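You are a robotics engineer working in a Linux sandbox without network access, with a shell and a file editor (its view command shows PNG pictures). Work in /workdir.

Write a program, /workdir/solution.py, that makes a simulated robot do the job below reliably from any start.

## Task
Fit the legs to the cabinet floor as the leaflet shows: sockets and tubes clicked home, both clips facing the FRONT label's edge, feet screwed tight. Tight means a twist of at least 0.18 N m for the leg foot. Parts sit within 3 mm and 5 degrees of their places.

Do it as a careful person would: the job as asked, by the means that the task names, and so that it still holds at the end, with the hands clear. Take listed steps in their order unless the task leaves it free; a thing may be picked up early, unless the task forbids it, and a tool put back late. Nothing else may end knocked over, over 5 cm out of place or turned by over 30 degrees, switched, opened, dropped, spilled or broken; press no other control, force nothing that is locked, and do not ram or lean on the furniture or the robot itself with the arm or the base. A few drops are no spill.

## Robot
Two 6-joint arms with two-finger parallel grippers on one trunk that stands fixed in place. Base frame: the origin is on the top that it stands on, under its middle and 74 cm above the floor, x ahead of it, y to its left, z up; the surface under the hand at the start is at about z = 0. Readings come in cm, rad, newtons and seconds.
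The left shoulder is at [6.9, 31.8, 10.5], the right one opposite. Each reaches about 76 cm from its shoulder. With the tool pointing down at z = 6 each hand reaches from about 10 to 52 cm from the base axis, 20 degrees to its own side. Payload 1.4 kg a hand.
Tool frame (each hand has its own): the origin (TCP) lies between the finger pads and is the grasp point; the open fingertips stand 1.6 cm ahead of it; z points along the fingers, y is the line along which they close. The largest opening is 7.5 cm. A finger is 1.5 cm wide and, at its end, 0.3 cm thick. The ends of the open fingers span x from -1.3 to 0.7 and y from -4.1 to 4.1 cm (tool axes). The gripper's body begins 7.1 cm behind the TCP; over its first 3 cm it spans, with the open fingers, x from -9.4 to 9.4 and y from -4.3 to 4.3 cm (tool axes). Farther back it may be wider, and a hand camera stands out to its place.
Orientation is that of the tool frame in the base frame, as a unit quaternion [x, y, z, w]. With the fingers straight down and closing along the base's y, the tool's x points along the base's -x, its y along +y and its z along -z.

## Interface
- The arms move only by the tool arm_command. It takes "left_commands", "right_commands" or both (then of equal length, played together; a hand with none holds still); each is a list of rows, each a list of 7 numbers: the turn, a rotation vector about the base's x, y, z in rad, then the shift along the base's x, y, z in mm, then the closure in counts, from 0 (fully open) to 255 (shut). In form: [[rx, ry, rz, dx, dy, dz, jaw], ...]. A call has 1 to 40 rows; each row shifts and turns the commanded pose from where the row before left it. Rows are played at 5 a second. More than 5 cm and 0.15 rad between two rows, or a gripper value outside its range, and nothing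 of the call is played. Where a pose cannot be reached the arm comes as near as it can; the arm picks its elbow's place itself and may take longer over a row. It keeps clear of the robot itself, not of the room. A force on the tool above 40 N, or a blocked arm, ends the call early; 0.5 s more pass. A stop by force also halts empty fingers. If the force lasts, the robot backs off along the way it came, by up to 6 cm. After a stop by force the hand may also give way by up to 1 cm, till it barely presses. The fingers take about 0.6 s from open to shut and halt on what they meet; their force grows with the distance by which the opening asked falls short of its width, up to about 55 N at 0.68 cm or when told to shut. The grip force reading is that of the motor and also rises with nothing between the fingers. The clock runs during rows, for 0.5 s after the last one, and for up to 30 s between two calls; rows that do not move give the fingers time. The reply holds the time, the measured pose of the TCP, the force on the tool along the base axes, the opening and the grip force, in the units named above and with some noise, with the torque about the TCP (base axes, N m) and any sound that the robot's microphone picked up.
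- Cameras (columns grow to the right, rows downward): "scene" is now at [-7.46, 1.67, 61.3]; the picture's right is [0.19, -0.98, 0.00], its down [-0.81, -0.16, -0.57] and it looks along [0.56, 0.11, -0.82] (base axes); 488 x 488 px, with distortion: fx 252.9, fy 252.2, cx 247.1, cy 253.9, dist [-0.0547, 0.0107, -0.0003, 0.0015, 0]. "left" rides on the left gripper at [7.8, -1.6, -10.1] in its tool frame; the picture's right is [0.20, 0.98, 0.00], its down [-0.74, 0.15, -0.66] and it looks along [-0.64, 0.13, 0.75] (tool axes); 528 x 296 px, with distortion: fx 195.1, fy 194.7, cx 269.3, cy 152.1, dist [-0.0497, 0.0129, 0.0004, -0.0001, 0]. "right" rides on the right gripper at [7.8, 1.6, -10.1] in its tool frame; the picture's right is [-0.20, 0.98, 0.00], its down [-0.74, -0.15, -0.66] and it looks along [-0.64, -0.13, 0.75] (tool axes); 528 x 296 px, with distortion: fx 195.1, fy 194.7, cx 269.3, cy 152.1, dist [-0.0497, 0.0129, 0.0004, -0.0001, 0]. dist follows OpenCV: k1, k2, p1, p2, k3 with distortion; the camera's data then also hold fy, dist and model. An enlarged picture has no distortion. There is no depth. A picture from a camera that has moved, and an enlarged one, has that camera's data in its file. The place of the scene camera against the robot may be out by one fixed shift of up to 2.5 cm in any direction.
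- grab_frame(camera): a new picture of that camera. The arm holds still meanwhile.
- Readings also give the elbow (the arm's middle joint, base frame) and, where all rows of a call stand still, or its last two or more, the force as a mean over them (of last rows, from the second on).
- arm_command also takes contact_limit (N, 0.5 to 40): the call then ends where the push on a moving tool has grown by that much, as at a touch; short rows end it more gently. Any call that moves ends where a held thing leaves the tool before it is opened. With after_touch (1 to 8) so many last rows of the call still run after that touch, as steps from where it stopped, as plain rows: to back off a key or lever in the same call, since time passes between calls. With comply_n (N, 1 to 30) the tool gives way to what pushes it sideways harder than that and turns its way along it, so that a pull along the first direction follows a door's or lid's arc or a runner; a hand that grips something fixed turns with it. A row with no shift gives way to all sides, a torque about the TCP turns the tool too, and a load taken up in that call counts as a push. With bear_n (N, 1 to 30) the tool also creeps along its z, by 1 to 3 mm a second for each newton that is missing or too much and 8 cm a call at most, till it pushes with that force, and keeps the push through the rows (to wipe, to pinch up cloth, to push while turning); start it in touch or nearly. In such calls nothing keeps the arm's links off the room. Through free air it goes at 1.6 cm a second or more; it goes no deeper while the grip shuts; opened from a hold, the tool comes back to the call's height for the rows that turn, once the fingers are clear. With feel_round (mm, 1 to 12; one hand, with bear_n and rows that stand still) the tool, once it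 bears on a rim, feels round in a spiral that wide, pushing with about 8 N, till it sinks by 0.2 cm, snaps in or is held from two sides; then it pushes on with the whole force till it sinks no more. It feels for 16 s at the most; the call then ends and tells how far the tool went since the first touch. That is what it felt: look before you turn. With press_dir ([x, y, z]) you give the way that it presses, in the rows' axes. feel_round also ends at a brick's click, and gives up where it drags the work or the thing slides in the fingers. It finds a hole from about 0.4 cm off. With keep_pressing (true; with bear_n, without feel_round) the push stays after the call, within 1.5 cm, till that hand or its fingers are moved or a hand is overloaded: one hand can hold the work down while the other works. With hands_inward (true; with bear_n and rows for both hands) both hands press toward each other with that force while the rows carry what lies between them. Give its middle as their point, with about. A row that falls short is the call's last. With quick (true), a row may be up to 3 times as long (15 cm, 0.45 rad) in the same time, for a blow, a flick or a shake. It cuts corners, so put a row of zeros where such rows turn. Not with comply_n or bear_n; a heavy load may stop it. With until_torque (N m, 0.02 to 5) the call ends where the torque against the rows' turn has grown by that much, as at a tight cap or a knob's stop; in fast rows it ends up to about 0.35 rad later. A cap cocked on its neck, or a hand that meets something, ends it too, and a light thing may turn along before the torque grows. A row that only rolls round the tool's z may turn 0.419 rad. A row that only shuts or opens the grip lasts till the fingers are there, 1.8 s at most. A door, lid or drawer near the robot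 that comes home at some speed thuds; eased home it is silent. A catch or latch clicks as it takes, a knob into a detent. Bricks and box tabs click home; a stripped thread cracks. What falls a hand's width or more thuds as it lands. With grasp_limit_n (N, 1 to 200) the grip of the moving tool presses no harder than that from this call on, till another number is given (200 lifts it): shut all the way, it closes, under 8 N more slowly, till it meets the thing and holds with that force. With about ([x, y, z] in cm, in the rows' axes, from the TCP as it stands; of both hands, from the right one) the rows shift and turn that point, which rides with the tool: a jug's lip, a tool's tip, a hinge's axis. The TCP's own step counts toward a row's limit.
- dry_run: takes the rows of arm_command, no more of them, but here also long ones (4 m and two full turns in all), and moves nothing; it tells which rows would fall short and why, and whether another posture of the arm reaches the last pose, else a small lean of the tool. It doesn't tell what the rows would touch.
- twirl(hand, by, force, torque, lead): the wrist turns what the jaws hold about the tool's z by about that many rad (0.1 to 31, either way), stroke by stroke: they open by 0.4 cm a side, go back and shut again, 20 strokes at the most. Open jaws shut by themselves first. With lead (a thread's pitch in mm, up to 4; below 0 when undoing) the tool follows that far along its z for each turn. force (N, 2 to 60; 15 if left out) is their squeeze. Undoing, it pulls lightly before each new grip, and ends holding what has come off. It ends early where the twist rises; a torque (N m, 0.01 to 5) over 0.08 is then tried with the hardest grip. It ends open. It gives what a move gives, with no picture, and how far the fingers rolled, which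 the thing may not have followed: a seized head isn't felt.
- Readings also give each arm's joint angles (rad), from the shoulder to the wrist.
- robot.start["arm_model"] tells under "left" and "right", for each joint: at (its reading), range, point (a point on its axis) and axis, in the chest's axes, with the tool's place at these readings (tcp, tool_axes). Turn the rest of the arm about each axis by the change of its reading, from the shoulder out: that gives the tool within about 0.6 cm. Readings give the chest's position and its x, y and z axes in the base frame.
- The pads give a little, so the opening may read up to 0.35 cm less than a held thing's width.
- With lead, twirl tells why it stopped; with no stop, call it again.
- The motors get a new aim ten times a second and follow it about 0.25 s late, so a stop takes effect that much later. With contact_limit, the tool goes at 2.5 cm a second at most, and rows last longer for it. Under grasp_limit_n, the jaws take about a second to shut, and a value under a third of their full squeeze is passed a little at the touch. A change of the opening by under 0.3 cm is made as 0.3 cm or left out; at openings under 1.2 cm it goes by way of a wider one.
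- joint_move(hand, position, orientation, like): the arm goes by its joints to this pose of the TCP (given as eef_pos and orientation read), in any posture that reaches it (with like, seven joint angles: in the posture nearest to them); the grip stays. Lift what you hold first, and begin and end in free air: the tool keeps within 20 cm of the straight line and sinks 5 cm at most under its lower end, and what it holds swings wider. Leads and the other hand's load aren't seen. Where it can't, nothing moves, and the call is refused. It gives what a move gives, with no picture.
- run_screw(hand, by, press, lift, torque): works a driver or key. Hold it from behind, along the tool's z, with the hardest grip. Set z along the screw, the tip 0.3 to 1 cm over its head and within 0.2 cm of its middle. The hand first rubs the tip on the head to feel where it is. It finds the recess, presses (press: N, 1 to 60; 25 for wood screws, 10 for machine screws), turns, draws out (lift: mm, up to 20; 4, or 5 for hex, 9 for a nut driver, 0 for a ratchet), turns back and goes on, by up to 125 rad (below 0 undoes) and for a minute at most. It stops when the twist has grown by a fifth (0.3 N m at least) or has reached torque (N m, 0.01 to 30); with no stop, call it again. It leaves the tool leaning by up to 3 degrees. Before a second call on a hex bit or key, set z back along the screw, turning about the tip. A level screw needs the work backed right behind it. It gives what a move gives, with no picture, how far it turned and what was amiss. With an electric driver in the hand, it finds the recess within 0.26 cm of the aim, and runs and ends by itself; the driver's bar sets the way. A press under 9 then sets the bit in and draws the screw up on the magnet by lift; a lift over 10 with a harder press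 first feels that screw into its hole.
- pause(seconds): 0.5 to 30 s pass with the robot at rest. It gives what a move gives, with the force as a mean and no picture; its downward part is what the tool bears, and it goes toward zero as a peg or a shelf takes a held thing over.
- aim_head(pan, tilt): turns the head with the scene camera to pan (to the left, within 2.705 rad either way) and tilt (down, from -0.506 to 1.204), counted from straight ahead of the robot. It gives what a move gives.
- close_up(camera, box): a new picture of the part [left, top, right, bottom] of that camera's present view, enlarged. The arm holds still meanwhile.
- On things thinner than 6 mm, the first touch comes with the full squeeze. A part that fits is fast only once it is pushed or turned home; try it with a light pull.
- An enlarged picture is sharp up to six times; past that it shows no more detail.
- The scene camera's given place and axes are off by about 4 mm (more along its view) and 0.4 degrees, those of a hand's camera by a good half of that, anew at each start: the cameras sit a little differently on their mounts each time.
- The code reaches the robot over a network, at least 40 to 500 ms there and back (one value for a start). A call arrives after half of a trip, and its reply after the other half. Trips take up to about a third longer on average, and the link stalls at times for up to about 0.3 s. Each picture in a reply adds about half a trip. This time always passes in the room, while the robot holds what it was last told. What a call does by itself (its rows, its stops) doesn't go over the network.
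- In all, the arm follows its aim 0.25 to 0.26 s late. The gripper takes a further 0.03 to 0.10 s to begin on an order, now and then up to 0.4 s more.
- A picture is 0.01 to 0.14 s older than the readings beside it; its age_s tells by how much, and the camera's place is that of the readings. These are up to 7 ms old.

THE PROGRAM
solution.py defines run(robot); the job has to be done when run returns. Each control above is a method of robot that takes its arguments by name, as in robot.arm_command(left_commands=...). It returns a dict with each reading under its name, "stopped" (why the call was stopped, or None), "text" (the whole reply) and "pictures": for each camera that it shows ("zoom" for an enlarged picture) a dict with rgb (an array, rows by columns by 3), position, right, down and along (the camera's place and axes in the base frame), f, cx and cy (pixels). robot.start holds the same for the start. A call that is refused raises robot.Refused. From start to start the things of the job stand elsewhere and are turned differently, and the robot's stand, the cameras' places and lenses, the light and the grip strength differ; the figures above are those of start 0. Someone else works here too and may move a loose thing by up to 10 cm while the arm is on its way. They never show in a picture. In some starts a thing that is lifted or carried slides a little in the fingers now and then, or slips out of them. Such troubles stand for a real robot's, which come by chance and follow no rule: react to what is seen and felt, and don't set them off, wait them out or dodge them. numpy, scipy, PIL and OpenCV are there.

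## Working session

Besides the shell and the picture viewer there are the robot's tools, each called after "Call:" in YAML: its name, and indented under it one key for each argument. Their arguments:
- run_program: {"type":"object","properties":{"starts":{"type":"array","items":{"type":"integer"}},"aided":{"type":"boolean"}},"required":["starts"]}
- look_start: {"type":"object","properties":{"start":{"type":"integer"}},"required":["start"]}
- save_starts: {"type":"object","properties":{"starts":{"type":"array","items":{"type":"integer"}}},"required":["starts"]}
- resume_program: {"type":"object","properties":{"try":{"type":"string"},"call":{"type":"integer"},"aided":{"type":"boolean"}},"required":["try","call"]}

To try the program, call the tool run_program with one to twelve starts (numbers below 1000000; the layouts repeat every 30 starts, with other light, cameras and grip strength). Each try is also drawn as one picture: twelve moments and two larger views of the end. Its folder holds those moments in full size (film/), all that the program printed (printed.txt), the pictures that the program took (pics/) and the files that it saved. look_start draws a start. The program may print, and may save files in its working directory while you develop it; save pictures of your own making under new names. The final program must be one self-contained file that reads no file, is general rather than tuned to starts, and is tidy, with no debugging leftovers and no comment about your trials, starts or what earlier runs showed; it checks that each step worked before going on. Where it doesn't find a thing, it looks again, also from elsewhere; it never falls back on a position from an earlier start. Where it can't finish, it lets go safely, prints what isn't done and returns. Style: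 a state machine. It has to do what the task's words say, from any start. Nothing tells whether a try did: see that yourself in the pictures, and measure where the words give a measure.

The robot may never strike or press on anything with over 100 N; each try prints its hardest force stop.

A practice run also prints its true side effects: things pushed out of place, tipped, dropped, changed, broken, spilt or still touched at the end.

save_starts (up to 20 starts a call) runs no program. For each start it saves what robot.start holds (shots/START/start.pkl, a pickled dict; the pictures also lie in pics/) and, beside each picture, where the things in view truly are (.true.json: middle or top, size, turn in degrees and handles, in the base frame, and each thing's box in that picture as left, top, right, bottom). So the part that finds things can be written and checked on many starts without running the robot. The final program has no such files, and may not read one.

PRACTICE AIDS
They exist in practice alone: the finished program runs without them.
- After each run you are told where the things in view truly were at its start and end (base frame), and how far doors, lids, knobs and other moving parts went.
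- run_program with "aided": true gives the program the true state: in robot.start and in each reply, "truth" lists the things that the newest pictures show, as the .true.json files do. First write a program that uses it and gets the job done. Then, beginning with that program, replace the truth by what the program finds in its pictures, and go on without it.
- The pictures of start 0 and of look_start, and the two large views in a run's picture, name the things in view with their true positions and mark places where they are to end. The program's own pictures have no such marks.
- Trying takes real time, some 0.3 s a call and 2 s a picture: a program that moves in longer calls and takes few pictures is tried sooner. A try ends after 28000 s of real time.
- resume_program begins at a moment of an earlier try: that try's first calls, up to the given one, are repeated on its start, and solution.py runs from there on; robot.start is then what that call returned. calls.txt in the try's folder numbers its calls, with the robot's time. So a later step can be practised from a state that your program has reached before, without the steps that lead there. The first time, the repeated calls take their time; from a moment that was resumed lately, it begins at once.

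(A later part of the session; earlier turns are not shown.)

```bash
cd /workdir && wc -l src/* && cat tools/mk.sh && cat src/a_head.py src/k_job.py
```

```text
   108 src/a_head.py
    71 src/b_kin.py
    96 src/c_view.py
   323 src/d_shape.py
   160 src/e_parts.py
   222 src/f_arm.py
    56 src/g_calib.py
   209 src/h_find.py
   387 src/i_plan.py
   113 src/j_eyes.py
   510 src/k_job.py
     5 src/z_run.py
  2260 total
#!/bin/bash
# mk.sh ['python lines'] : dev build;  mk.sh final : clean build
cd /workdir
if [ "$1" = final ]; then cat src/[a-z]_*.py > solution.py; else (cat src/[a-y]_*.py tools/dev.py; echo "$1") > solution.py; fi
python3 -c "import ast;ast.parse(open('solution.py').read())"
"""Fits four legs (socket, tube, clip, foot) to a cabinet floor. Lengths are in cm, angles in rad."""
import math
from functools import cache, cached_property
from typing import NamedTuple

import cv2
import numpy as np
from scipy import ndimage
from scipy.optimize import least_squares, linear_sum_assignment
from scipy.spatial import ConvexHull
from scipy.spatial.transform import Rotation

AHEAD, LEFT, UP = np.eye(3)
HANDS = ("left", "right")


def unit(v):
    v = np.asarray(v, float)
    return v / np.maximum(np.linalg.norm(v, axis=-1, keepdims=True), 1e-12)


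def turn(rotvec):
    return Rotation.from_rotvec(rotvec).as_matrix()


def turn_about(axis, angle):
    return turn(np.multiply.outer(angle, axis))


def rotvec(matrix):
    return Rotation.from_matrix(matrix).as_rotvec()


def wrap(angle):
    return (angle + np.pi) % (2 * np.pi) - np.pi


def turn_between(a, b):
    """The shortest rotation that takes direction a to direction b."""
    a, b = unit(a), unit(b)
    axis = np.cross(a, b)
    sine = np.linalg.norm(axis)
    if sine < 1e-9:
        return np.eye(3) if a @ b > 0 else turn(np.pi * unit(np.cross(a, [0.6, 0.8, 0.1])))
    return turn(axis / sine * math.atan2(sine, a @ b))


def angle_between(a, b):
    return math.acos(float(np.clip(unit(a) @ unit(b), -1, 1)))


class Pose:
    """A rigid placement, or a row of them: rotation R and position p."""

    def __init__(self, R=None, p=None):
        self.R = np.eye(3) if R is None else np.array(R, float)
        self.p = np.zeros(3) if p is None else np.array(p, float)
        if self.R.ndim > self.p.ndim + 1:
            self.p = np.tile(self.p, (len(self.R), 1))
        elif self.R.ndim < self.p.ndim + 1:
            self.R = np.tile(self.R, (len(self.p), 1, 1))

    def __getitem__(self, index):
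        return Pose(self.R[index], self.p[index])

    def __matmul__(self, other):
        return Pose(self.R @ other.R, (self.R @ other.p[..., None])[..., 0] + self.p)

    def __call__(self, points):
        return np.asarray(points, float) @ self.R.swapaxes(-1, -2) + (self.p if self.p.ndim == 1 else self.p[:, None])

    def inv(self):
        back = self.R.swapaxes(-1, -2)
        return Pose(back, -(back @ self.p[..., None])[..., 0])

    def shifted(self, shift):
        return Pose(self.R, self.p + shift)

    def turned(self, R, about):
        return Pose(R, about) @ self.shifted(-about)

    def toward(self, other, share):
        return Pose(turn(share * rotvec(other.R @ self.R.T)) @ self.R, self.p + share * (other.p - self.p))

    @property
    def axis(self):
        return self.R[..., 2]

    @property
    def yaw(self):
        return math.atan2(self.R[1, 0] - self.R[0, 1], self.R[0, 0] + self.R[1, 1])


def upright(p, yaw=0.0):
    return Pose(turn_about(UP, yaw), p)


def small_motion(state):
    return Pose(turn(state[3:]), state[:3])


def grid(*axes):
    return np.stack(np.meshgrid(*axes, indexing="ij"), -1).reshape(-1, len(axes))


class Trouble(Exception):
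    """A step did not go as planned."""


# ---------------------------------------------------------------- the job

MOST_SETBACKS, MOST_STEPS, MOST_CARRIES, MOST_STROKES = 25, 400, 4, 24
PRESS_FORCES = (20, 28, 35, 41, 45)
THREAD_LEAD = 0.3 / (2 * np.pi)
RISING_TWIST, LEAST_TWIST, TIGHT_TWIST = 0.28, 0.52, 0.95
CLIP_TOLERANCE = math.radians(3)


class Job:
    """A state machine. Each state is a method that does one step, checks it, and returns the next state."""

    def __init__(self, robot):
        self.link, self.world = Link(robot), World()
        self.arms = {side: Arm(self.link, side) for side in HANDS}
        self.eyes = Eyes(self.link, self.arms, self.world)
        self.planner = Planner(self.world, self.arms)
        self.calibration = self.calibrated = self.wides = self.tiles = self.robot_in_survey = self.unseen = None
        self.arm = self.seat = self.part = self.take = self.stand = self.hold = self.origin = self.goal = None
        self.setbacks = self.searches = self.carries = 0

    def run(self, state):
        for _ in range(MOST_STEPS):
            try:
                state = state()
            except Trouble as trouble:
                state = self.retry(trouble, self.recover)
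            if state is None:
                return
        self.give_up()

    def retry(self, reason, state=None):
        """Counts a setback, and returns the state to go on with."""
        print(f"Setback: {reason}")
        self.setbacks += 1
        return self.give_up if self.setbacks >= MOST_SETBACKS else state or self.choose

    # ---- moves that several states use

    def around(self, arm):
        if self.calibrated:
            return self.planner.around(arm)
        return self.planner.around(arm, floor=10.0, margin=3.0)

    def load(self):
        """Points on the held part, in the tool's frame, with the room that they need."""
        if self.hold is None:
            return None
        points = self.hold(self.part.shape.corners[::3])
        return np.c_[points, np.full(len(points), 0.5)]

    def park(self, arm):
        if not arm.is_near(arm.rest_angles) and not arm.is_near(STOWED_ANGLES):
            arm.follow(self.around(arm).route(arm.rest_angles, arm.width, self.load() if arm is self.arm else None))

    def stow(self, arm):
        """Folds an arm back, out of the head's sight."""
        if arm.is_near(STOWED_ANGLES):
            return
        if self.world.board:
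            self.park(arm)
        else:
            arm.follow(arm.rows_through([arm.angles, Surroundings(arm, []).lifted(arm.angles, 10)]))
        arm.swing(RAISED_ANGLES, STOWED_ANGLES)

    def travel(self, arm, q, opening=None):
        for other in self.arms.values():
            if other is not arm:
                self.park(other)
        self.arm = arm
        if arm.is_near(STOWED_ANGLES):
            arm.swing(RAISED_ANGLES)
        arm.follow(self.around(arm).route(q, opening or arm.width, self.load()), opening)

    def let_go(self, rise=HOVER):
        """Opens the hand and draws it straight up."""
        arm = self.arm
        arm.set_opening(opening_for(arm.width), rows=3)
        self.hold = None
        arm.go_straight(arm.pose.shifted(UP * rise))

    def put_down(self, tool):
        """Lowers the held part, near this pose of the tool, till it bears on something, and lets go."""
        arm = self.arm
        arm.go_straight(tool.shifted(UP * 0.8), step=1.2)
        for height in np.arange(0.4, -1.3, -0.3):
            arm.step_to(tool.shifted(UP * height))
            if height < 0.2 and self.height_over(tool) > height + 0.25:
                break
        arm.exert(arm.angles, 0.0)
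        self.let_go()

    def close_on(self, pose):
        """Comes down on the part at this pose and grips it."""
        arm, tool = self.arm, pose @ self.take.tool
        arm.go_straight(tool.shifted(UP * (HOVER - 0.8)), tool.shifted(UP * 0.6), step=1.6)
        arm.settle(tool.shifted(UP * 0.4), 0.35, tries=2)
        if arm.settle(tool, 0.18, tries=3) > 0.6:
            raise Trouble(f"the {arm.side} hand did not get down to the {self.part.kind.name}")
        arm.grip(self.take.width)
        self.hold = self.take.tool.inv()

    def sight_site(self, point, without=None):
        """Where the hand sees the board against where it is thought to be; None if it has moved, and is known anew."""
        held = [Body(self.part.shape, self.arm.pose @ self.hold)] if self.hold else []
        site = self.eyes.site(self.arm, point, held, without)
        if site is None:
            raise Trouble(f"the {self.arm.side} hand does not see the board where it was")
        if np.linalg.norm(site(point) - point) < 1.8:
            return site
        seen = site @ self.world.board
        self.world.board = upright([*seen.p[:2], BOARD_TOP], seen.yaw)
        return None

    def tool_at(self, target):
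        """The tool's pose that has the held part at the target; a round part is not turned about its axis."""
        part = self.arm.pose @ self.hold
        if self.part.kind.round:
            target = Pose(turn_between(part.axis, target.axis) @ part.R, target.p)
        return target @ self.hold.inv()

    def height_over(self, tool):
        return (self.arm.pose.p - tool.p)[2]

    # ---- states: finding out where things are

    def find_board(self):
        wides = []
        for y in (self.world.board.p[1] if self.world.board else 0, 40, -40):
            wides.append(self.eyes.face(np.array([30, y, 0])))
            guess = guess_board(map_of(wides, BOARD_TOP))
            if guess:
                return guess
        raise Trouble("the cabinet floor is not in sight")

    def refit_board(self, guess):
        view = self.eyes.zoom("scene", guess.p, 25)
        screens = self.eyes.robot_bodies()
        fit = Fit([view], [body.moved(guess @ self.world.board.inv()) for body in self.world.assembly()], guess, flat_slack(2, 0.05), screens)
        if fit.search(25).match < 0.55:
            raise Trouble("the cabinet floor cannot be made out")
        self.world.board = fit.motion @ guess

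    def survey(self):
        for arm in self.arms.values():
            self.stow(arm)
        guess = self.find_board()
        if self.calibrated:
            self.refit_board(guess)
        else:
            self.calibration = Calibration(self.eyes, guess)
            self.calibration.solve()
            self.calibration.add("scene", self.eyes.wide["scene"])
            if not self.calibration.add("scene", self.eyes.zoom("scene", guess.p, 25)):
                raise Trouble("the cabinet floor cannot be made out")
        self.wides, self.tiles = [], []
        for y in guess.p[1] + np.array([42, 12, -18, -48]):
            self.wides.append(self.eyes.face(np.array([28, y, 0])))
            self.tiles += [(spot, self.eyes.zoom("scene", spot, 25)) for spot in grid([15, 48], [y], [2])]
        self.robot_in_survey = self.eyes.robot_bodies()
        return self.take_stock if self.calibrated else self.calibrate

    def locate_leaflet(self):
        """Finds the leaflet; where none is seen, the room behind the board is kept clear all the same."""
        board = self.world.board
        found = (find_leaflet(self.eyes.placed("scene", self.wides[k]), board) for k in (1, 2))
        self.world.leaflet = next(filter(None, found), upright([board.p[0] + 16, board.p[1], 0]))

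    def calibrate(self):
        for view in self.wides:
            self.calibration.add("scene", view, self.robot_in_survey)
        self.world.board = self.calibration.board
        self.locate_leaflet()
        for arm in self.arms.values():
            sightings = 0
            for q in self.planner.calibration_tour(arm, self.around(arm)):
                self.travel(arm, q, FULL_OPENING)
                sightings += self.calibration.add(arm.side, self.eyes.look(arm.side), [self.eyes.fingers(arm, 0.4)])
                self.world.board = self.calibration.board
            if sightings < 4:
                raise Trouble(f"the {arm.side} hand saw the cabinet floor only {sightings} times")
        self.calibrated = True
        return self.take_stock

    def take_stock(self):
        world, robot = self.world, self.robot_in_survey
        self.locate_leaflet()
        world.holder = find_holder([self.eyes.placed("scene", view) for view in self.wides])
        tiles = [(spot, self.eyes.placed("scene", view)) for spot, view in self.tiles]
        world.parts = find_parts(tiles, world, world.assembly() + world.furniture() + robot)
        self.unseen = Unseen(world)
        self.unseen.strike(self.wides[1].pose.p, robot)
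        self.searches = 0
        return self.choose

    def search(self):
        """Looks with a hand's camera where missing parts may be."""
        self.searches += 1
        arm, q = self.planner.next_outlook(self.unseen, self.arm)
        self.travel(arm, q, FULL_OPENING)
        camera = self.eyes.placed(arm.side, self.eyes.wide[arm.side]).pose
        found = self.eyes.parts(arm, self.world.missing(self.world.parts), camera.p + 32 * camera.axis)
        self.world.parts = merged(self.world, self.world.parts + found)
        self.unseen.strike(camera.p, self.eyes.robot_bodies(), camera)
        return self.choose

    def choose(self):
        world = self.world
        self.seat = seat = next((seat for seat in world.seats if seat.state != "fast"), None)
        if seat is None:
            return self.inspect
        if seat.state == "loose":
            return self.screw if seat.kind is FOOT else self.regrip
        at_hand = [part for part in world.parts if part.kind is seat.kind]
        if world.missing(world.parts) and self.searches < (4 if at_hand else 14):
            return self.search
        if not at_hand:
            raise Trouble(f"no {seat.kind.name} is in sight")
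        if self.part not in at_hand:
            self.part = self.planner.choose_part(seat)
        self.take, self.stand = self.planner.plan_pick(self.part, seat)
        return self.pick

    # ---- states: handling a part

    def pick(self):
        arm, part, world = self.take.arm, self.part, self.world
        self.travel(arm, arm.angles_for((part.pose @ self.take.tool).shifted(UP * HOVER)), self.take.opening)
        seen, match = self.eyes.part(arm, part)
        if match < 0.62:
            for other in self.eyes.parts(arm, [part.kind], part.middle, without=part):
                pose, other_match = self.eyes.part(arm, other, without=part)
                if other_match > match + 0.04:
                    seen, match = pose, other_match
        if match < 0.45:
            world.parts.remove(part)
            raise Trouble(f"the {part.kind.name} is no longer at {part.middle.round(1)}")
        change = seen @ part.pose.inv()
        if np.linalg.norm(change(part.middle) - part.middle) > 1.6 or np.linalg.norm(rotvec(change.R)) > 0.25:
            part.pose = seen
            return self.choose
        self.close_on(seen)
        world.parts.remove(part)
        self.origin, self.carries = arm.pose, 0
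        arm.go_straight(arm.pose.shifted(UP * HOVER))
        return self.carry

    def carry(self):
        """Takes the held part over its seat, or over a stand where it can be taken anew."""
        arm, part, width = self.arm, self.part, self.take.width
        self.carries += 1
        if self.carries > MOST_CARRIES:
            return self.put_back
        tool = self.planner.plan_put(arm, part, self.hold, width, None if self.stand else self.seat, self.stand)
        if tool is None:
            tool, self.stand = self.planner.plan_set_down(arm, part, self.hold, width, self.seat)
        if tool is None:
            return self.put_back
        self.travel(arm, arm.angles_for(tool.shifted(UP * (3.0 if self.stand else part.kind.depth + 2))))
        return self.set_down if self.stand else self.align

    def hold_has_changed(self):
        """Measures the hold anew, and tells whether the part has slid so far that the plan for it is void."""
        if not self.arm.holds(self.take.width):
            raise Trouble(f"the {self.part.kind.name} has left the {self.arm.side} hand")
        before, self.hold = self.hold, self.eyes.held(self.arm, self.part.kind, self.hold)
        change = self.hold @ before.inv()
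        return np.linalg.norm(change.p) > 1.2 or np.linalg.norm(rotvec(change.R)) > 0.15

    def set_down(self):
        arm, part = self.arm, self.part
        if self.hold_has_changed():
            return self.carry
        site = self.eyes.site(arm, self.stand.p, [Body(part.shape, arm.pose @ self.hold)])
        usable = site and np.linalg.norm(site(self.stand.p) - self.stand.p) < 1.5
        tool = self.tool_at(site @ self.stand if usable else self.stand)
        self.put_down(tool)
        part.pose, self.stand = self.stand, None
        self.world.parts.append(part)
        return self.choose

    def put_back(self):
        """Lets a part that cannot be placed as it is held down where it came from."""
        lowest = (self.origin @ self.hold)(self.part.shape.corners)[:, 2].min()
        tool = self.origin.shifted(UP * (self.world.level(self.origin.p) - lowest))
        self.travel(self.arm, self.arm.angles_for(tool.shifted(UP * 3.0)))
        self.put_down(tool)
        return self.survey

    def align(self):
        """Brings the held part over its seat, by what the hand's camera sees of both."""
        arm, kind = self.arm, self.part.kind
        for _ in range(4):
            home = self.world.board @ self.seat.home
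            site = None if self.hold_has_changed() else self.sight_site(home(UP * kind.depth))
            if site is None:
                return self.carry
            self.goal = self.tool_at(site @ home)
            error = self.goal @ arm.pose.inv()
            near = np.linalg.norm((self.goal.p - arm.pose.p)[:2]) < 0.5 and np.linalg.norm(rotvec(error.R)) < 0.04
            arm.go_straight(self.goal.shifted(UP * (kind.depth + 0.9)), step=1.0)
            if near:
                return self.insert
        raise Trouble(f"the {kind.name} could not be brought over its seat")

    def enter(self, goal):
        """Lowers the held part in small steps, each mending the last one's error; tells whether it found the way in."""
        arm, kind = self.arm, self.part.kind
        way_in = min(1.0, kind.depth - kind.loose)
        inside = goal.shifted(UP * (kind.depth - way_in))
        arm.step_to(goal.shifted(UP * (kind.depth + 0.5)))
        for _ in range(4):
            arm.step_to(goal.shifted(UP * (kind.depth + 0.2)))
            if np.linalg.norm((arm.pose.p - goal.p)[:2]) < 0.13:
                break
        for share in (0.2, 0.6, 1.0):
            level = goal.shifted(UP * (kind.depth - share * way_in))
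            arm.step_to(level)
            if self.height_over(level) > 0.3:
                break
        if self.height_over(inside) > 0.45 * way_in:
            arm.bear([arm.angles_for(inside)] * 2, 4.0)
        return self.height_over(inside) <= 0.45 * way_in

    def slide_down(self):
        """Slides a part that has found the way in down to where it rests, wiggling it if it sticks."""
        arm, rest = self.arm, self.goal.shifted(UP * (self.part.kind.loose - 0.1))
        if self.height_over(rest) > 0.38:
            arm.bear(arm.straight_path(rest, step=0.7), 2.0)
        for radius, push in ((0.2, 5.0), (0.4, 8.0)):
            if self.height_over(rest) > 0.38:
                circle = [rest.shifted(radius * turn_about(UP, angle) @ AHEAD) for angle in np.arange(0, 7, 0.7)]
                arm.bear([arm.angles_for(pose) for pose in circle + [rest]], push)
        return self.height_over(rest) <= 0.38

    def insert(self):
        arm, seat, kind = self.arm, self.seat, self.part.kind
        self.link.sounds.clear()
        asides = [np.zeros(3)] + [0.33 * turn_about(UP, angle) @ AHEAD for angle in np.radians([0, 180, 60, 240, 120, 300])]
        self.goal = next(filter(self.enter, map(self.goal.shifted, asides)), None)
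        if self.goal is None or not self.slide_down() or not arm.holds(self.take.width):
            raise Trouble(f"{seat} did not go in")
        seat.state = "loose"
        if kind is CLIP:
            return self.set_clip
        if kind is not FOOT and can_press(arm, self.goal, spare=0.04):
            return self.press
        arm.exert(arm.angles, 0.0)
        self.let_go()
        return self.choose

    def regrip(self):
        """Takes a part anew where it sits, to push it home or to turn it."""
        seat = self.seat
        self.part = Part(seat.kind, self.world.board @ seat.pose)
        self.take = self.planner.plan_regrip(seat, self.part.pose)
        arm = self.take.arm
        self.travel(arm, arm.angles_for((self.part.pose @ self.take.tool).shifted(UP * HOVER)), self.take.opening)
        site = self.sight_site(self.part.middle, without=seat)
        if site is None:
            return self.regrip
        height, yaw, match = self.sight_seated(site)
        home = site @ self.world.board @ seat.home
        self.close_on(home @ upright(UP * height, yaw))
        self.goal = home @ self.take.tool
        self.link.sounds.clear()
        return self.set_clip if seat.kind is CLIP else self.press

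    def sight_seated(self, site):
        seat, arm = self.seat, self.arm
        middle = (site @ self.world.board @ seat.pose)(seat.kind.shape.middle)
        view = self.eyes.zoom(arm.side, middle, seat.kind.shape.radius + 1.5)
        height, yaw, match = self.eyes.seated(view, seat, site, [self.eyes.fingers(arm)])
        if match < 0.4:
            seat.state = "empty"
            raise Trouble(f"{seat} is not in its seat")
        return height, yaw, match

    def press(self):
        """Pushes a socket or a tube down, harder and harder, till it clicks."""
        arm, q = self.arm, self.arm.angles_for(self.goal)
        for force in PRESS_FORCES:
            if self.link.heard_snap() or arm.exert(q, force)["stopped"]:
                break
        arm.exert(q, 0.0)
        self.let_go()
        if not self.link.heard_snap():
            return self.retry(f"{self.seat} did not click")
        self.seat.state = "fast"
        return self.choose

    def set_clip(self):
        """Seats the clip on the tube's collar, facing the front, and looks at it."""
        arm, seat = self.arm, self.seat
        arm.bear(arm.straight_path(self.goal), 6.0)
        arm.exert(arm.angles, 0.0)
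        self.let_go(CLIP.depth + 1.5)
        site = self.sight_site((self.world.board @ seat.home).p, without=seat) or Pose()
        height, seat.yaw, _ = self.sight_seated(site)
        if abs(seat.yaw) < CLIP_TOLERANCE and height < 0.2:
            seat.state = "fast"
        return self.choose

    def screw(self):
        """Turns a foot down, stroke by stroke, till it stops; tightens it, and looks whether it is down."""
        seat = self.seat
        arm, lean, first, last = self.planner.plan_strokes(seat)
        centre = (self.world.board @ seat.home)(UP * FOOT.grips[0].height)
        start = Pose(tool_turn(first, lean), centre)
        self.travel(arm, self.around(arm).lifted(arm.angles_for(start.shifted(UP * FOOT.loose)), 4.0), FULL_OPENING)
        site = self.sight_site(centre, without=seat)
        if site is None:
            return self.screw
        tight = self.turn_down(site @ start, first - last, self.sight_seated(site)[0])
        arm.set_opening(FULL_OPENING, rows=2)
        arm.follow(arm.rows_through([arm.angles, self.around(arm).lifted(arm.angles, 4.0)], step=2.0))
        if self.sight_seated(self.sight_site(centre, without=seat) or Pose())[0] > 0.17 or not tight:
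            return self.retry(f"{seat} is not tight yet")
        seat.state = "fast"
        return self.choose

    def turn_down(self, start, sweep, height):
        """Turns a foot that stands so high clockwise, in strokes that begin at start; tells whether it came to a stop.
        The strokes are quick while the foot is surely free, and then feel for its stop."""
        arm, turned = self.arm, 0.0

        def stroke(end, sink, step):
            shares = eased(math.ceil(abs(end - turned) / step + 2))
            tools = Pose(turn_about(-UP, turned + shares * (end - turned)) @ start.R,
                         start.p + np.outer(np.maximum(height - shares * sink, 0), UP))
            return [arm.angles_for(tools[k]) for k in range(len(shares))]

        arm.go_straight(start.shifted(UP * (height + 2.5)), start.shifted(UP * height))
        for _ in range(MOST_STROKES):
            sink = THREAD_LEAD * (sweep - turned)
            free = height - sink > 0.12
            arm.grip(FOOT.grips[0].width, 22)
            pace = dict(quick=True) if free else dict(until_torque=0.35)
            stopped = arm.bear(stroke(sweep, sink, 0.26 if free else 0.135), 3.0, **pace)["stopped"]
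            if (stopped or arm.read("moment")[2] > RISING_TWIST) and self.tighten():
                return True
            reached = sweep / 2 + wrap(-Pose(arm.pose.R @ start.R.T).yaw - sweep / 2)
            height, turned = height - THREAD_LEAD * (reached - turned), reached
            arm.set_opening(FULL_OPENING, rows=2)
            if height < -0.45:
                break
            back = 0.0 if sweep - turned < 0.6 else turned
            arm.follow(stroke(back, 0.0, 0.26), quick=True)
            turned = back
        return False

    def tighten(self):
        """Twists the foot with the hardest grip, and tells whether it held against the twist."""
        arm = self.arm
        arm.grip(FOOT.grips[0].width)
        for _ in range(5):
            arm.exert(arm.angles, 6.0, TIGHT_TWIST)
            if not RISING_TWIST < arm.read("moment")[2] < LEAST_TWIST:
                break
        return arm.read("moment")[2] >= LEAST_TWIST

    # ---- states: ending and mending

    def inspect(self):
        """With the hands clear, looks at each leg's foot and clip."""
        world = self.world
        for arm in self.arms.values():
            self.park(arm)
        self.refit_board(self.find_board())
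        robot = self.eyes.robot_bodies()
        for leg, hole in enumerate(world.board(HOLES)):
            view = self.eyes.zoom("scene", hole + UP * 6, 8)
            site = Fit([view], world.assembly(), Pose(None, hole), LOCAL_SLACK, robot).search(15).motion
            for seat in world.seats:
                if seat.leg == leg and seat.kind in (CLIP, FOOT):
                    height, seat.yaw, match = self.eyes.seated(view, seat, site, robot)
                    if match > 0.45 and (height > 0.3 or abs(seat.yaw) > 1.5 * CLIP_TOLERANCE):
                        seat.state = "loose"
        if any(seat.state != "fast" for seat in world.seats):
            return self.choose
        print("Done: all four legs are fitted.")
        return None

    def recover(self):
        """Gets the hand clear after a setback. A part that is still held is carried on; else everything is looked at anew."""
        arm = self.arm
        if arm is None:
            return self.survey
        if self.hold and arm.holds(self.take.width) and self.seat.state == "empty":
            arm.follow(arm.rows_through([arm.angles, self.around(arm).lifted(arm.angles, self.part.kind.depth + 2)], step=2.0))
            self.refit_board(self.find_board())
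            return self.carry
        self.hold = None
        if not arm.is_near(STOWED_ANGLES):
            arm.set_opening(max(arm.width, opening_for(self.take.width) if self.take else 0), rows=2)
            arm.follow(arm.rows_through([arm.angles, self.around(arm).lifted(arm.angles, HOVER)], step=2.0))
        return self.survey

    def give_up(self):
        try:
            if self.hold and self.seat.state == "empty" and self.arm.holds(self.take.width):
                self.put_back()
            if self.arm and self.arm.jaw > 250:
                self.let_go()
            for arm in self.arms.values() if self.world.board else ():
                self.park(arm)
        except Trouble as trouble:
            print(f"The hands could not be cleared: {trouble}")
        print("Not done: " + ", ".join(str(seat) for seat in self.world.seats if seat.state != "fast") + ".")
```

```bash
cd /workdir && cat src/b_kin.py src/e_parts.py src/f_arm.py
```

```text
# ---------------------------------------------------------------- arm geometry

SHOULDER_OUT, UPPER_ARM, WRIST_LINK = 2.0, 26.4, 7.4
FOREARM = np.array([24.5, 6.0])
TCP_FROM_WRIST = np.array([4.4, 0.0, 16.625])
TOOL_AT_ZERO = np.array([[0.0, 0, 1], [0, 1, 0], [-1, 0, 0]])


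class Kinematics:
    """One arm. Its six angles are counted as on the right arm, with the wrist's yaw from its middle."""

    def __init__(self, model, chest):
        joints = [0, 1, 3, 4, 5, 6]
        side = np.sign(model["axis"][0][2])
        self.sign = np.array([side, 1, 1, 1, side, side])
        self.zero = np.array([0, 0, 0, 0, np.pi / 2, 0])
        ends = (np.array(model["range"])[joints] - self.zero[:, None]) * self.sign[:, None]
        self.low, self.high = ends.min(1), ends.max(1)
        self.base = np.array([model["point"][0][0], model["point"][0][1], model["point"][1][2] + chest[2]])

    def from_reading(self, angles):
        return (np.array(angles)[[0, 1, 3, 4, 5, 6]] - self.zero) * self.sign

    def to_reading(self, q):
        return np.insert(q * self.sign + self.zero, 2, 0.0).tolist()

    def chain(self, q):
        """Points on the joints' axes, the axes, and the tool's pose; takes one set of angles or a row of them."""
        q = np.asarray(q).T
        swing = turn_about(UP, q[0])
        upper = swing @ turn_about(LEFT, q[1])
        fore = upper @ turn_about(LEFT, q[2] - np.pi / 2)
        link = fore @ turn_about(LEFT, q[3])
        tool = link @ turn_about(UP, -q[4]) @ turn_about(AHEAD, q[5]) @ TOOL_AT_ZERO
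        shoulder = self.base + swing[..., 0] * SHOULDER_OUT
        elbow = shoulder + upper[..., 2] * UPPER_ARM
        knuckle = elbow + fore @ [FOREARM[0], 0, FOREARM[1]]
        wrist = knuckle + link[..., 0] * WRIST_LINK
        points = np.stack([self.base + 0 * wrist, shoulder, elbow, knuckle, wrist, wrist], -2)
        axes = np.stack([swing[..., 2], *[swing[..., 1]] * 3, -link[..., 2], tool[..., 2]], -2)
        return points, axes, Pose(tool, wrist + tool @ TCP_FROM_WRIST)

    def forward(self, q):
        return self.chain(q)[2]

    def jacobian(self, q):
        points, axes, tool = self.chain(q)
        return np.vstack([np.cross(axes, tool.p - points).T, axes.T])

    def inverse(self, R, p, offsets=0.0):
        """Joint angles and the room left to the nearest limit (below 0: out of reach); takes arrays of poses."""
        wrist = p - R @ TCP_FROM_WRIST - self.base
        swing = np.arctan2(wrist[..., 1], wrist[..., 0])
        out = np.stack([np.cos(swing), np.sin(swing), 0 * swing], -1)
        side = np.stack([-np.sin(swing), np.cos(swing), 0 * swing], -1)
        along = R[..., 2]
        pitch = np.arctan2(-along[..., 2], (along * out).sum(-1))
        yaw = -np.arcsin(np.clip((along * side).sum(-1), -1, 1))
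        link_up = out * np.sin(pitch)[..., None] + UP * np.cos(pitch)[..., None]
        roll = np.arctan2((R[..., 1] * link_up).sum(-1), -(R[..., 0] * link_up).sum(-1))
        r = np.hypot(wrist[..., 0], wrist[..., 1]) - SHOULDER_OUT - WRIST_LINK * np.cos(pitch)
        h = wrist[..., 2] + WRIST_LINK * np.sin(pitch)
        span, fore = np.hypot(r, h), np.linalg.norm(FOREARM)
        bend = np.arccos(np.clip((span ** 2 - UPPER_ARM ** 2 - fore ** 2) / (2 * UPPER_ARM * fore), -1, 1))
        shoulder = np.arctan2(r, h) - np.arctan2(fore * np.sin(bend), UPPER_ARM + fore * np.cos(bend))
        elbow = bend + math.atan2(FOREARM[1], FOREARM[0])
        q = np.stack([swing, shoulder, elbow, pitch + np.pi / 2 - shoulder - elbow, yaw, roll], -1)
        room = np.minimum(q - offsets - self.low, self.high - q + offsets).min(-1)
        return q, np.minimum(room, np.minimum(0.5 * (bend - 0.3), 0.1 * (r + WRIST_LINK * np.cos(pitch) - 6.0)))


# ---------------------------------------------------------------- the things of the job

BOARD_TOP = 2.0
HOLES = np.array([[8.0, 14.5, 0], [-7.5, 14.5, 0], [8.0, -14.5, 0], [-7.5, -14.5, 0]])
FRONT_LABEL = ((-12.3, -5.5), (-9.3, 5.5))
BOARD = Shape(blocks=[box_corners((-13, -20, -1.8), (13, 20, 0))],
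              lines=box_lines((-13, -20, -1.8), (13, 20, 0)) + flat_lines((0, -5), (4, 5), 0.03) + flat_lines(*FRONT_LABEL, 0.03),
              circles=[(hole, 1.77) for hole in HOLES])
BOARD_PRINT = Shape(blocks=[box_corners((-14.3, -21.3, -2), (14.3, 21.3, -1.7)), box_corners((-0.3, -5.3, 0), (4.3, 5.3, 0.05)),
                            box_corners((-12.6, -5.8, 0), (-9, 5.8, 0.05))])

HOLDER_TOP, HOLDER_HOLE_FLOOR = 2.2, 1.0
HOLDER_HOLES = grid([-4.5, 4.5], [-4.5, 4.5], [0.0])
HOLDER = Shape(blocks=[box_corners((-7, -7, -HOLDER_TOP), (7, 7, 0))], lines=flat_lines((-7, -7), (7, 7), 0),
               circles=[(hole, 1.36) for hole in HOLDER_HOLES])

SHEET = Pose(turn(LEFT * (0.5 - np.pi / 2)), UP * 0.2)
LEAFLET = Shape(blocks=[np.vstack([SHEET(grid([0, 30.1], [-21, 21], [0])), grid([0, 19.3], [-21, 21], [0])])],
                lines=SHEET(np.array(flat_lines((0, -21), (30.1, 21), 0.02) + flat_lines((2.05, -19.4), (10.95, -5.7), 0.02))))

PLATE, NECK = ((3.3, -2.6, 0), (3.7, 2.6, 1.8)), ((2.0, -0.8, 0.3), (3.4, 0.8, 1.5))
PLATE_LINES, NECK_LINES = bevelled_lines(*PLATE, 0.09), bevelled_lines(*NECK, 0.09)


class Grip(NamedTuple):
    """Where a part can be taken: at a height on its axis, or aside of it across a flat face; ahead: nearer the fingertips."""
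    height: float
    width: float
    cost: float = 0.0
    aside: float = 0.0
    ahead: float = 0.0


class Kind:
    """A kind of part. Its frame stands on its axis at its lower end.
    tone: its brightness against the table's.
    rests: the turns, in degrees, that bring it into its other resting postures.
    home: its height over the board when fitted. depth: how far it goes in. loose: how much of that is left to push or screw."""

    def __init__(self, name, shape, legs, tone, grips, rests, home, depth, loose):
        self.name, self.shape, self.legs, self.tone, self.grips = name, shape, legs, tone, grips
        self.home, self.depth, self.loose, self.round = home, depth, loose, not shape.blocks
        self.postures = [self.resting(turn(np.radians(rest))) for rest in [(0, 0, 0), *rests]]

    def resting(self, R):
        middle = R @ (UP * self.shape.middle[2])
        return Pose(R, [-middle[0], -middle[1], -(self.shape.corners @ R[2]).min()])

    def has_yaw(self, pose):
        return not self.round or abs(pose.axis[2]) < 0.99


SOCKET = Kind("socket", Shape([(0, 0), (1.5, 0), (1.7, 0.2), (1.7, 0.9), (2.9, 0.9), (2.9, 1.18), (2.8, 1.29), (2.3, 1.29),
                               (2.15, 1.5), (2.15, 3.7), (1.93, 3.7), (1.75, 3.52), (1.75, 1.2), (0, 1.2)]),
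              legs=(0, 1, 2, 3), tone=(0.15, 0.62), grips=(Grip(3.6, 4.3), Grip(1.05, 5.8, 1.5)), rests=((0, 106.7, 0), (0, 180, 0)),
              home=-0.9, depth=0.9, loose=0.25)
TUBE = Kind("tube", Shape([(0, 0), (1.5, 0), (1.7, 0.2), (1.7, 4.0), (2.1, 4.0), (2.1, 4.4), (1.7, 4.4), (1.7, 8.65),
                           (1.55, 8.8), (1.36, 8.8), (1.22, 8.65), (1.22, 3.0), (0, 3.0)]),
            legs=(0, 1, 2, 3), tone=(0.45, 1.25), grips=(Grip(7.0, 3.4), Grip(6.6, 3.4, 0.5, ahead=0.7), Grip(2.0, 3.4, 0.8), Grip(2.0, 3.4, 1.2, ahead=0.7)), rests=((0, 84, 0), (0, 180, 0)),
            home=0.35, depth=2.45, loose=0.25)
CLIP = Kind("clip", Shape([(1.9, 0), (2.19, 0), (2.19, 1.8), (1.9, 1.8), (1.75, 1.65), (1.75, 0.15)],
                          [PLATE_LINES.reshape(-1, 3), NECK_LINES.reshape(-1, 3)],
                          [*PLATE_LINES, *(line for line in NECK_LINES if line[0, 0] != line[1, 0])]),
            legs=(1, 3), tone=(0.7, 2.6), grips=(Grip(2.2, 4.38), Grip(0.9, 4.38, 1.5), Grip(2.2, 5.89, 0.1, aside=0.755), Grip(0.9, 5.89, 1.5, aside=0.755)),
            rests=((0, 90, 0), (89.9, 5.3, -5.3)),
            home=4.75, depth=4.4, loose=0.0)
FOOT = Kind("foot", Shape([(0, 0), (0.88, 0), (1.19, 0.31), (1.19, 2.6), (1.65, 2.6), (1.65, 3.1), (2.6, 3.1), (2.6, 4.5),
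                           (2.5, 4.6), (2.0, 4.6), (2.0, 4.45), (0, 4.45)]),
            legs=(0, 1, 2, 3), tone=(0.25, 0.85), grips=(Grip(3.9, 5.2), Grip(2.7, 5.2, 1.5)), rests=((0, 63.2, 0), (0, 180, 0)),
            home=6.55, depth=2.6, loose=0.9)
KINDS = (SOCKET, TUBE, CLIP, FOOT)


class Part(Body):
    """A part that is not fitted yet, and how well it matched the picture that showed it."""

    def __init__(self, kind, pose, score=0.0):
        super().__init__(kind.shape, pose)
        self.kind, self.score = kind, score


class Seat:
    """The place of one part on one leg. Its state is "empty", "loose" or "fast"."""

    def __init__(self, kind, leg):
        self.kind, self.leg, self.state, self.yaw = kind, leg, "empty", 0.0
        self.home = upright(HOLES[leg] + UP * kind.home, np.pi)

    @property
    def pose(self):
        """Where its part is or is to be put, in the board's frame."""
        return self.home @ upright(UP * self.kind.loose * (self.state != "fast"), self.yaw * (self.state == "loose"))

    def __str__(self):
        x, y = HOLES[self.leg, :2]
        return f"the {'front' if x < 0 else 'back'} {'left' if y > 0 else 'right'} {self.kind.name}"


class World:
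    """What is known to be on the table."""

    def __init__(self):
        self.board = self.leaflet = self.holder = None
        self.parts = []
        self.seats = [Seat(kind, leg) for kind in KINDS for leg in kind.legs]

    def assembly(self, without=None):
        """The board with all that sits in its seats."""
        filled = [seat for seat in self.seats if seat.state != "empty" and seat is not without]
        return [Body(BOARD, self.board)] + [Body(seat.kind.shape, self.board @ seat.pose) for seat in filled]

    def furniture(self):
        return [Body(shape, pose) for shape, pose in ((LEAFLET, self.leaflet), (HOLDER, self.holder)) if pose]

    def bodies(self, without=None):
        return self.assembly(without) + self.furniture() + [part for part in self.parts if part is not without]

    def missing(self, parts):
        """The kinds of which more are needed than there are among these parts."""
        needed = [seat.kind for seat in self.seats if seat.state == "empty"]
        return [kind for kind in KINDS if needed.count(kind) > sum(part.kind is kind for part in parts)]

    def level(self, point):
        """The height of what a part would rest on at that place."""
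        if (np.abs(self.board.inv()(point)[:2]) < (13, 20)).all():
            return BOARD_TOP
        if self.holder and (np.abs(self.holder.inv()(point)[:2]) < 7).all():
            in_hole = np.linalg.norm((self.holder(HOLDER_HOLES) - point)[:, :2], axis=1).min() < 1.6
            return HOLDER_HOLE_FLOOR if in_hole else HOLDER_TOP
        return 0.0


# ---------------------------------------------------------------- the robot's own shape

FINGER = np.array([[0.75, 0, 1.65], [0.75, 0.35, 1.65], [-0.3, 0, 1.5], [-0.3, 0.35, 1.5], [-5.5, 0, -4], [-5.5, 2.6, -5.5],
                   [0.75, 2.7, -4.6], [0.75, 2.7, -7.2], [0.75, 0, -7.2], [-5.5, 0, -7.2]])
ARM_PLATE = Shape(blocks=[box_corners((-4.2, -10.5, -10.5), (4.2, 10.5, -10))])
POLE = [rod(np.zeros(3), UP * 3, 6.0), rod(UP * 2, np.array([-21.0, 0, 52]), 3.0)]
HEAD = rod(np.array([-13.0, 0, 50]), np.array([-13.0, 0, 72]), 13.0)


def gripper_shape(width, margin=0.0):
    grown = FINGER + margin * np.sign(FINGER - [0, 0.2, 0])
    fingers = [(grown + [0, width / 2, 0]) * [1, side, 1] for side in (-1, 1)]
    return Shape(blocks=fingers + [box_corners((-9.4, -4.3, -11), (0.8 + margin, 4.3, -6.2 + margin))])


PARKED_HAND = Shape(blocks=[box_corners((-10, -7, -14), (11, 7, 2))])


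def arm_base(kin, margin=0.0):
    return [Body(ARM_PLATE, upright(kin.base)), rod(kin.base * [1, 1, 0], kin.base + UP * 3, 4.8 + margin)]


def arm_links(kin, q, margin=0.0):
    (_, shoulder, elbow, knuckle, wrist, _), _, tool = kin.chain(q)
    ends = [(shoulder, elbow), (elbow - unit(knuckle - elbow) * 4, knuckle), (knuckle, wrist),
            (wrist - tool.axis * 3, wrist + tool.axis * 10)]
    return [rod(a, b, radius + margin) for (a, b), radius in zip(ends, (4.3, 5.5, 4.5, 5.0))]

# ---------------------------------------------------------------- driving the arms

JOINT_STIFFNESS = np.array([80.0, 80, 80, 10, 10, 10])
JOINT_DRAG = np.array([5, 19, 15, 14, 11, 13]) * 1e-3
RAISED_ANGLES, STOWED_ANGLES = np.array([[0, -0.4, 1.5, 0.8, 0, 0], [0, -0.8, 1.3, 0.4, 0, 0]])
FULL_OPENING, FULL_GRIP = 7.5, 200


class Link:
    """The robot, with its newest readings and the sounds that it has heard."""

    def __init__(self, robot):
        self.robot, self.readings, self.sounds = robot, dict(robot.start), []

    def call(self, control, **arguments):
        try:
            reply = getattr(self.robot, control)(**arguments)
        except self.robot.Refused as refusal:
            raise Trouble(f"{control} was refused: {refusal}") from refusal
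        self.readings.update(reply)
        self.sounds += [line for line in reply["text"].splitlines() if line.startswith("heard")]
        return reply

    def picture(self, camera, box=None):
        if box is None:
            return View(self.call("grab_frame", camera=camera)["pictures"][camera])
        return View(self.call("close_up", camera=camera, box=[float(b) for b in box])["pictures"]["zoom"])

    def heard_snap(self):
        return any("snap" in sound or "click" in sound for sound in self.sounds)


def eased(count):
    """Shares of a way for so many rows, slow at both ends."""
    speed = np.minimum(np.minimum(np.arange(count) + 0.7, np.arange(count)[::-1] + 0.5), 2.5)
    return np.cumsum(speed) / speed.sum()


class Arm:
    """One arm with soft, sticky joints. Its angles and poses are the true ones: the readings plus learnt offsets."""

    def __init__(self, link, side):
        self.link, self.side = link, side
        start = link.robot.start
        self.kin = Kinematics(start["arm_model"][side], start["chest position"])
        self.rest_angles = np.array([0.9 * np.sign(self.kin.base[1]), -0.15, 1.35, 1.25, 0, 0])
        self.offsets, self.mount, self.mount_error = np.zeros(6), Pose(), Pose()
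        self.drag = np.array([-JOINT_DRAG, JOINT_DRAG])
        self.jaw = 255 * max(0.0, 1 - self.width / FULL_OPENING)
        self.aim = None

    def read(self, name):
        return self.link.readings[f"{self.side}_{name}"]

    @property
    def motor_angles(self):
        return self.kin.from_reading(self.read("joint angles"))

    @property
    def angles(self):
        return self.motor_angles + self.offsets

    @property
    def pose(self):
        return self.kin.forward(self.angles)

    @property
    def width(self):
        return self.read("width")

    def is_near(self, q):
        return np.abs(self.angles - q).max() < 0.2

    def solve(self, R, p):
        """Joint angles for poses, and the room that the motors have left to their limits."""
        return self.kin.inverse(R, p, self.offsets)

    def angles_for(self, pose, lean=0.08):
        """Joint angles for a pose; the tool leans outward by up to so much where it does not reach otherwise."""
        across = np.cross(unit((pose.p - self.kin.base) * [1, 1, 0]), UP)
        leans = np.linspace(0, lean, 17)
        q, room = self.solve(turn_about(across, leans) @ pose.R, np.tile(pose.p, (len(leans), 1)))
        if room.max() < -0.02:
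            raise Trouble(f"the {self.side} hand cannot reach {pose.p.round(1)}")
        return q[np.argmax(room >= min(0.01, room.max()))]

    def move_joints(self, q):
        pose = self.kin.forward(q)
        reply = self.link.call("joint_move", hand=self.side, position=pose.p.tolist(), like=self.kin.to_reading(q),
                               orientation=Rotation.from_matrix(pose.R).as_quat().tolist())
        self.aim = None if reply["stopped"] else q
        return reply

    def swing(self, *postures):
        """Goes by the joints from posture to posture, where straight rows would turn the arm round."""
        for q in postures:
            self.move_joints(q)
        self.play([self.known_aim()])
        if not self.is_near(postures[-1]):
            raise Trouble(f"the {self.side} arm did not reach its posture")

    def known_aim(self):
        """The motor angles that the arm is told to hold. After a stop they are set anew, to where it is."""
        if self.aim is None:
            here = np.clip(self.motor_angles, self.kin.low + 0.005, self.kin.high - 0.005)
            self.move_joints(here)
            self.aim = here
        return self.aim

    def play(self, aims, jaws=None, **options):
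        """Sends motor angles, one set for each row, and returns the last reply."""
        rows, last, longest = [], self.kin.forward(self.known_aim()), 3 if options.get("quick") else 1
        for aim, jaw in zip(aims, [self.jaw] * len(aims) if jaws is None else jaws):
            self.aim, self.jaw = np.clip(aim, self.kin.low + 0.002, self.kin.high - 0.002), jaw
            pose = self.kin.forward(self.aim)
            step = np.r_[rotvec(pose.R @ last.R.T), 10 * (pose.p - last.p)]
            pieces = max(1, math.ceil(max(np.linalg.norm(step[:3]) / 0.147, np.linalg.norm(step[3:]) / 49) / longest))
            rows += [[*(step / pieces).tolist(), float(round(jaw))]] * pieces
            last = pose
        for first in range(0, len(rows), 40):
            reply = self.link.call("arm_command", **{f"{self.side}_commands": rows[first:first + 40]}, **options)
            if reply["stopped"] or "would meet" in reply["text"]:
                self.aim = None
                break
        return reply

    def aims_along(self, path):
        """Motor aims that lead each joint by its drag, so that the arm truly follows the path.
        In a single step, a joint that has lagged by more than that keeps its longer lead."""
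        lead, aims = self.known_aim() - self.motor_angles, []
        lagged = np.clip(lead, -3 * JOINT_DRAG, 3 * JOINT_DRAG) * (len(path) == 1)
        drag = np.minimum(self.drag[0], lagged), np.maximum(self.drag[1], lagged)
        for step, q in zip(np.diff(np.vstack([self.angles, path]), axis=0), path):
            lead = np.clip(np.clip(lead, *drag) + 14 * step, *drag)
            aims.append(q - self.offsets + lead)
        return aims

    def follow(self, path, opening=None, **options):
        """Takes the arm along a path of joint angles through free air."""
        before, aims = self.angles, self.aims_along(path)
        if opening is not None:
            self.jaw = jaw_for(opening)
        reply = self.play(aims + aims[-1:], **options)
        if self.aim is None or not self.is_near(path[-1]):
            self.aim = None
            raise Trouble(f"the {self.side} arm was stopped: {reply['stopped'] or 'something is in its way'}")
        ending = np.vstack([before, path])[-4:]
        self.learn_drag(ending[-1] - ending[0], before)

    def learn_drag(self, last_way, before):
        lag = self.aim - self.motor_angles
        for joint in np.nonzero((np.abs(last_way) > 0.004) & (np.abs(self.angles - before) > 0.003))[0]:
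            side, usual = int(last_way[joint] > 0), JOINT_DRAG[joint] * np.sign(last_way[joint])
            seen = np.clip(lag[joint], usual - JOINT_DRAG[joint] * 0.7, usual + JOINT_DRAG[joint] * 0.7)
            self.drag[side, joint] += 0.25 * (seen - self.drag[side, joint])

    def straight_path(self, *goals, step=2.0):
        """Joint angles, one set for each row, along straight lines from the tool's pose through the goals."""
        path = []
        for start, goal in zip([self.pose, *goals], goals):
            length = max(np.linalg.norm(goal.p - start.p) / step, np.linalg.norm(rotvec(goal.R @ start.R.T)) / 0.12)
            path += [self.angles_for(start.toward(goal, share), 0.25) for share in eased(math.ceil(length + 1.2))]
        return path

    def go_straight(self, *goals, step=2.0):
        self.follow(self.straight_path(*goals, step=step))

    def rows_through(self, corners, step=4.2):
        """Joint angles, one set for each row, along straight joint moves from corner to corner."""
        fine = np.vstack([np.linspace(a, b, 8, endpoint=False) for a, b in zip(corners, corners[1:])] + [corners[-1]])
        tools = self.kin.forward(fine)
        turns = np.linalg.norm(rotvec(tools.R[1:] @ tools.R[:-1].swapaxes(1, 2)), axis=1)
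        rows = np.r_[0, np.cumsum(np.maximum(np.linalg.norm(np.diff(tools.p, axis=0), axis=1) / step, turns / 0.135) + 1e-6)]
        at = eased(math.ceil(rows[-1] + 2.2)) * rows[-1]
        return np.array([np.interp(at, rows, joint) for joint in fine.T]).T

    def settle(self, goal, within, tries=4):
        """Nudges the sticky joints till the tool is at the goal, and returns how far off it is."""
        target = self.angles_for(goal)
        for _ in range(tries):
            if np.linalg.norm(goal.p - self.pose.p) < within and np.abs(target - self.angles).max() < 0.02:
                break
            self.step_to(goal)
        return np.linalg.norm(goal.p - self.pose.p)

    def step_to(self, goal):
        """Makes one small step to the goal, with as few of the joints moved as will do."""
        error = self.angles_for(goal) - self.angles
        weighted = self.kin.jacobian(self.angles) * np.array([1, 1, 1, 6, 6, 6])[:, None]
        step, free = np.zeros(6), np.abs(error) > min(0.002, np.abs(error).max() / 2)
        step[free] = np.linalg.lstsq(weighted[:, free], weighted @ error, rcond=None)[0]
        self.follow([self.angles + step])

    def strain(self, push, twist=0.0):
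        """How far the aims must lie beyond the joints to push down (N) and to twist clockwise (N m)."""
        return -self.kin.jacobian(self.angles)[[2, 5]].T @ [push / 100, twist] / JOINT_STIFFNESS

    def bear(self, path, push, **options):
        """Follows a path in touch with something, pushing down on it."""
        strain = self.strain(push)
        aims = [aim + strain for aim in self.aims_along(path)]
        return self.play(aims + aims[-1:], **options)

    def exert(self, q, push, twist=0.0):
        aim = q - self.offsets + self.strain(push, twist)
        return self.play([(self.known_aim() + aim) / 2, aim, aim])

    def set_opening(self, width, rows=1, **options):
        return self.play([self.known_aim()] * rows, np.linspace(self.jaw, jaw_for(width), rows + 1)[1:], **options)

    def grip(self, width, force=FULL_GRIP):
        self.set_opening(0, grasp_limit_n=force)
        if not self.holds(width):
            raise Trouble(f"the {self.side} hand closed to {self.width} cm, not to {width} cm")

    def holds(self, width):
        return self.jaw > 250 and abs(self.width - width + 0.05) < 0.45


def jaw_for(opening):
    return 255 * float(np.clip(1 - opening / FULL_OPENING, 0, 1))
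```

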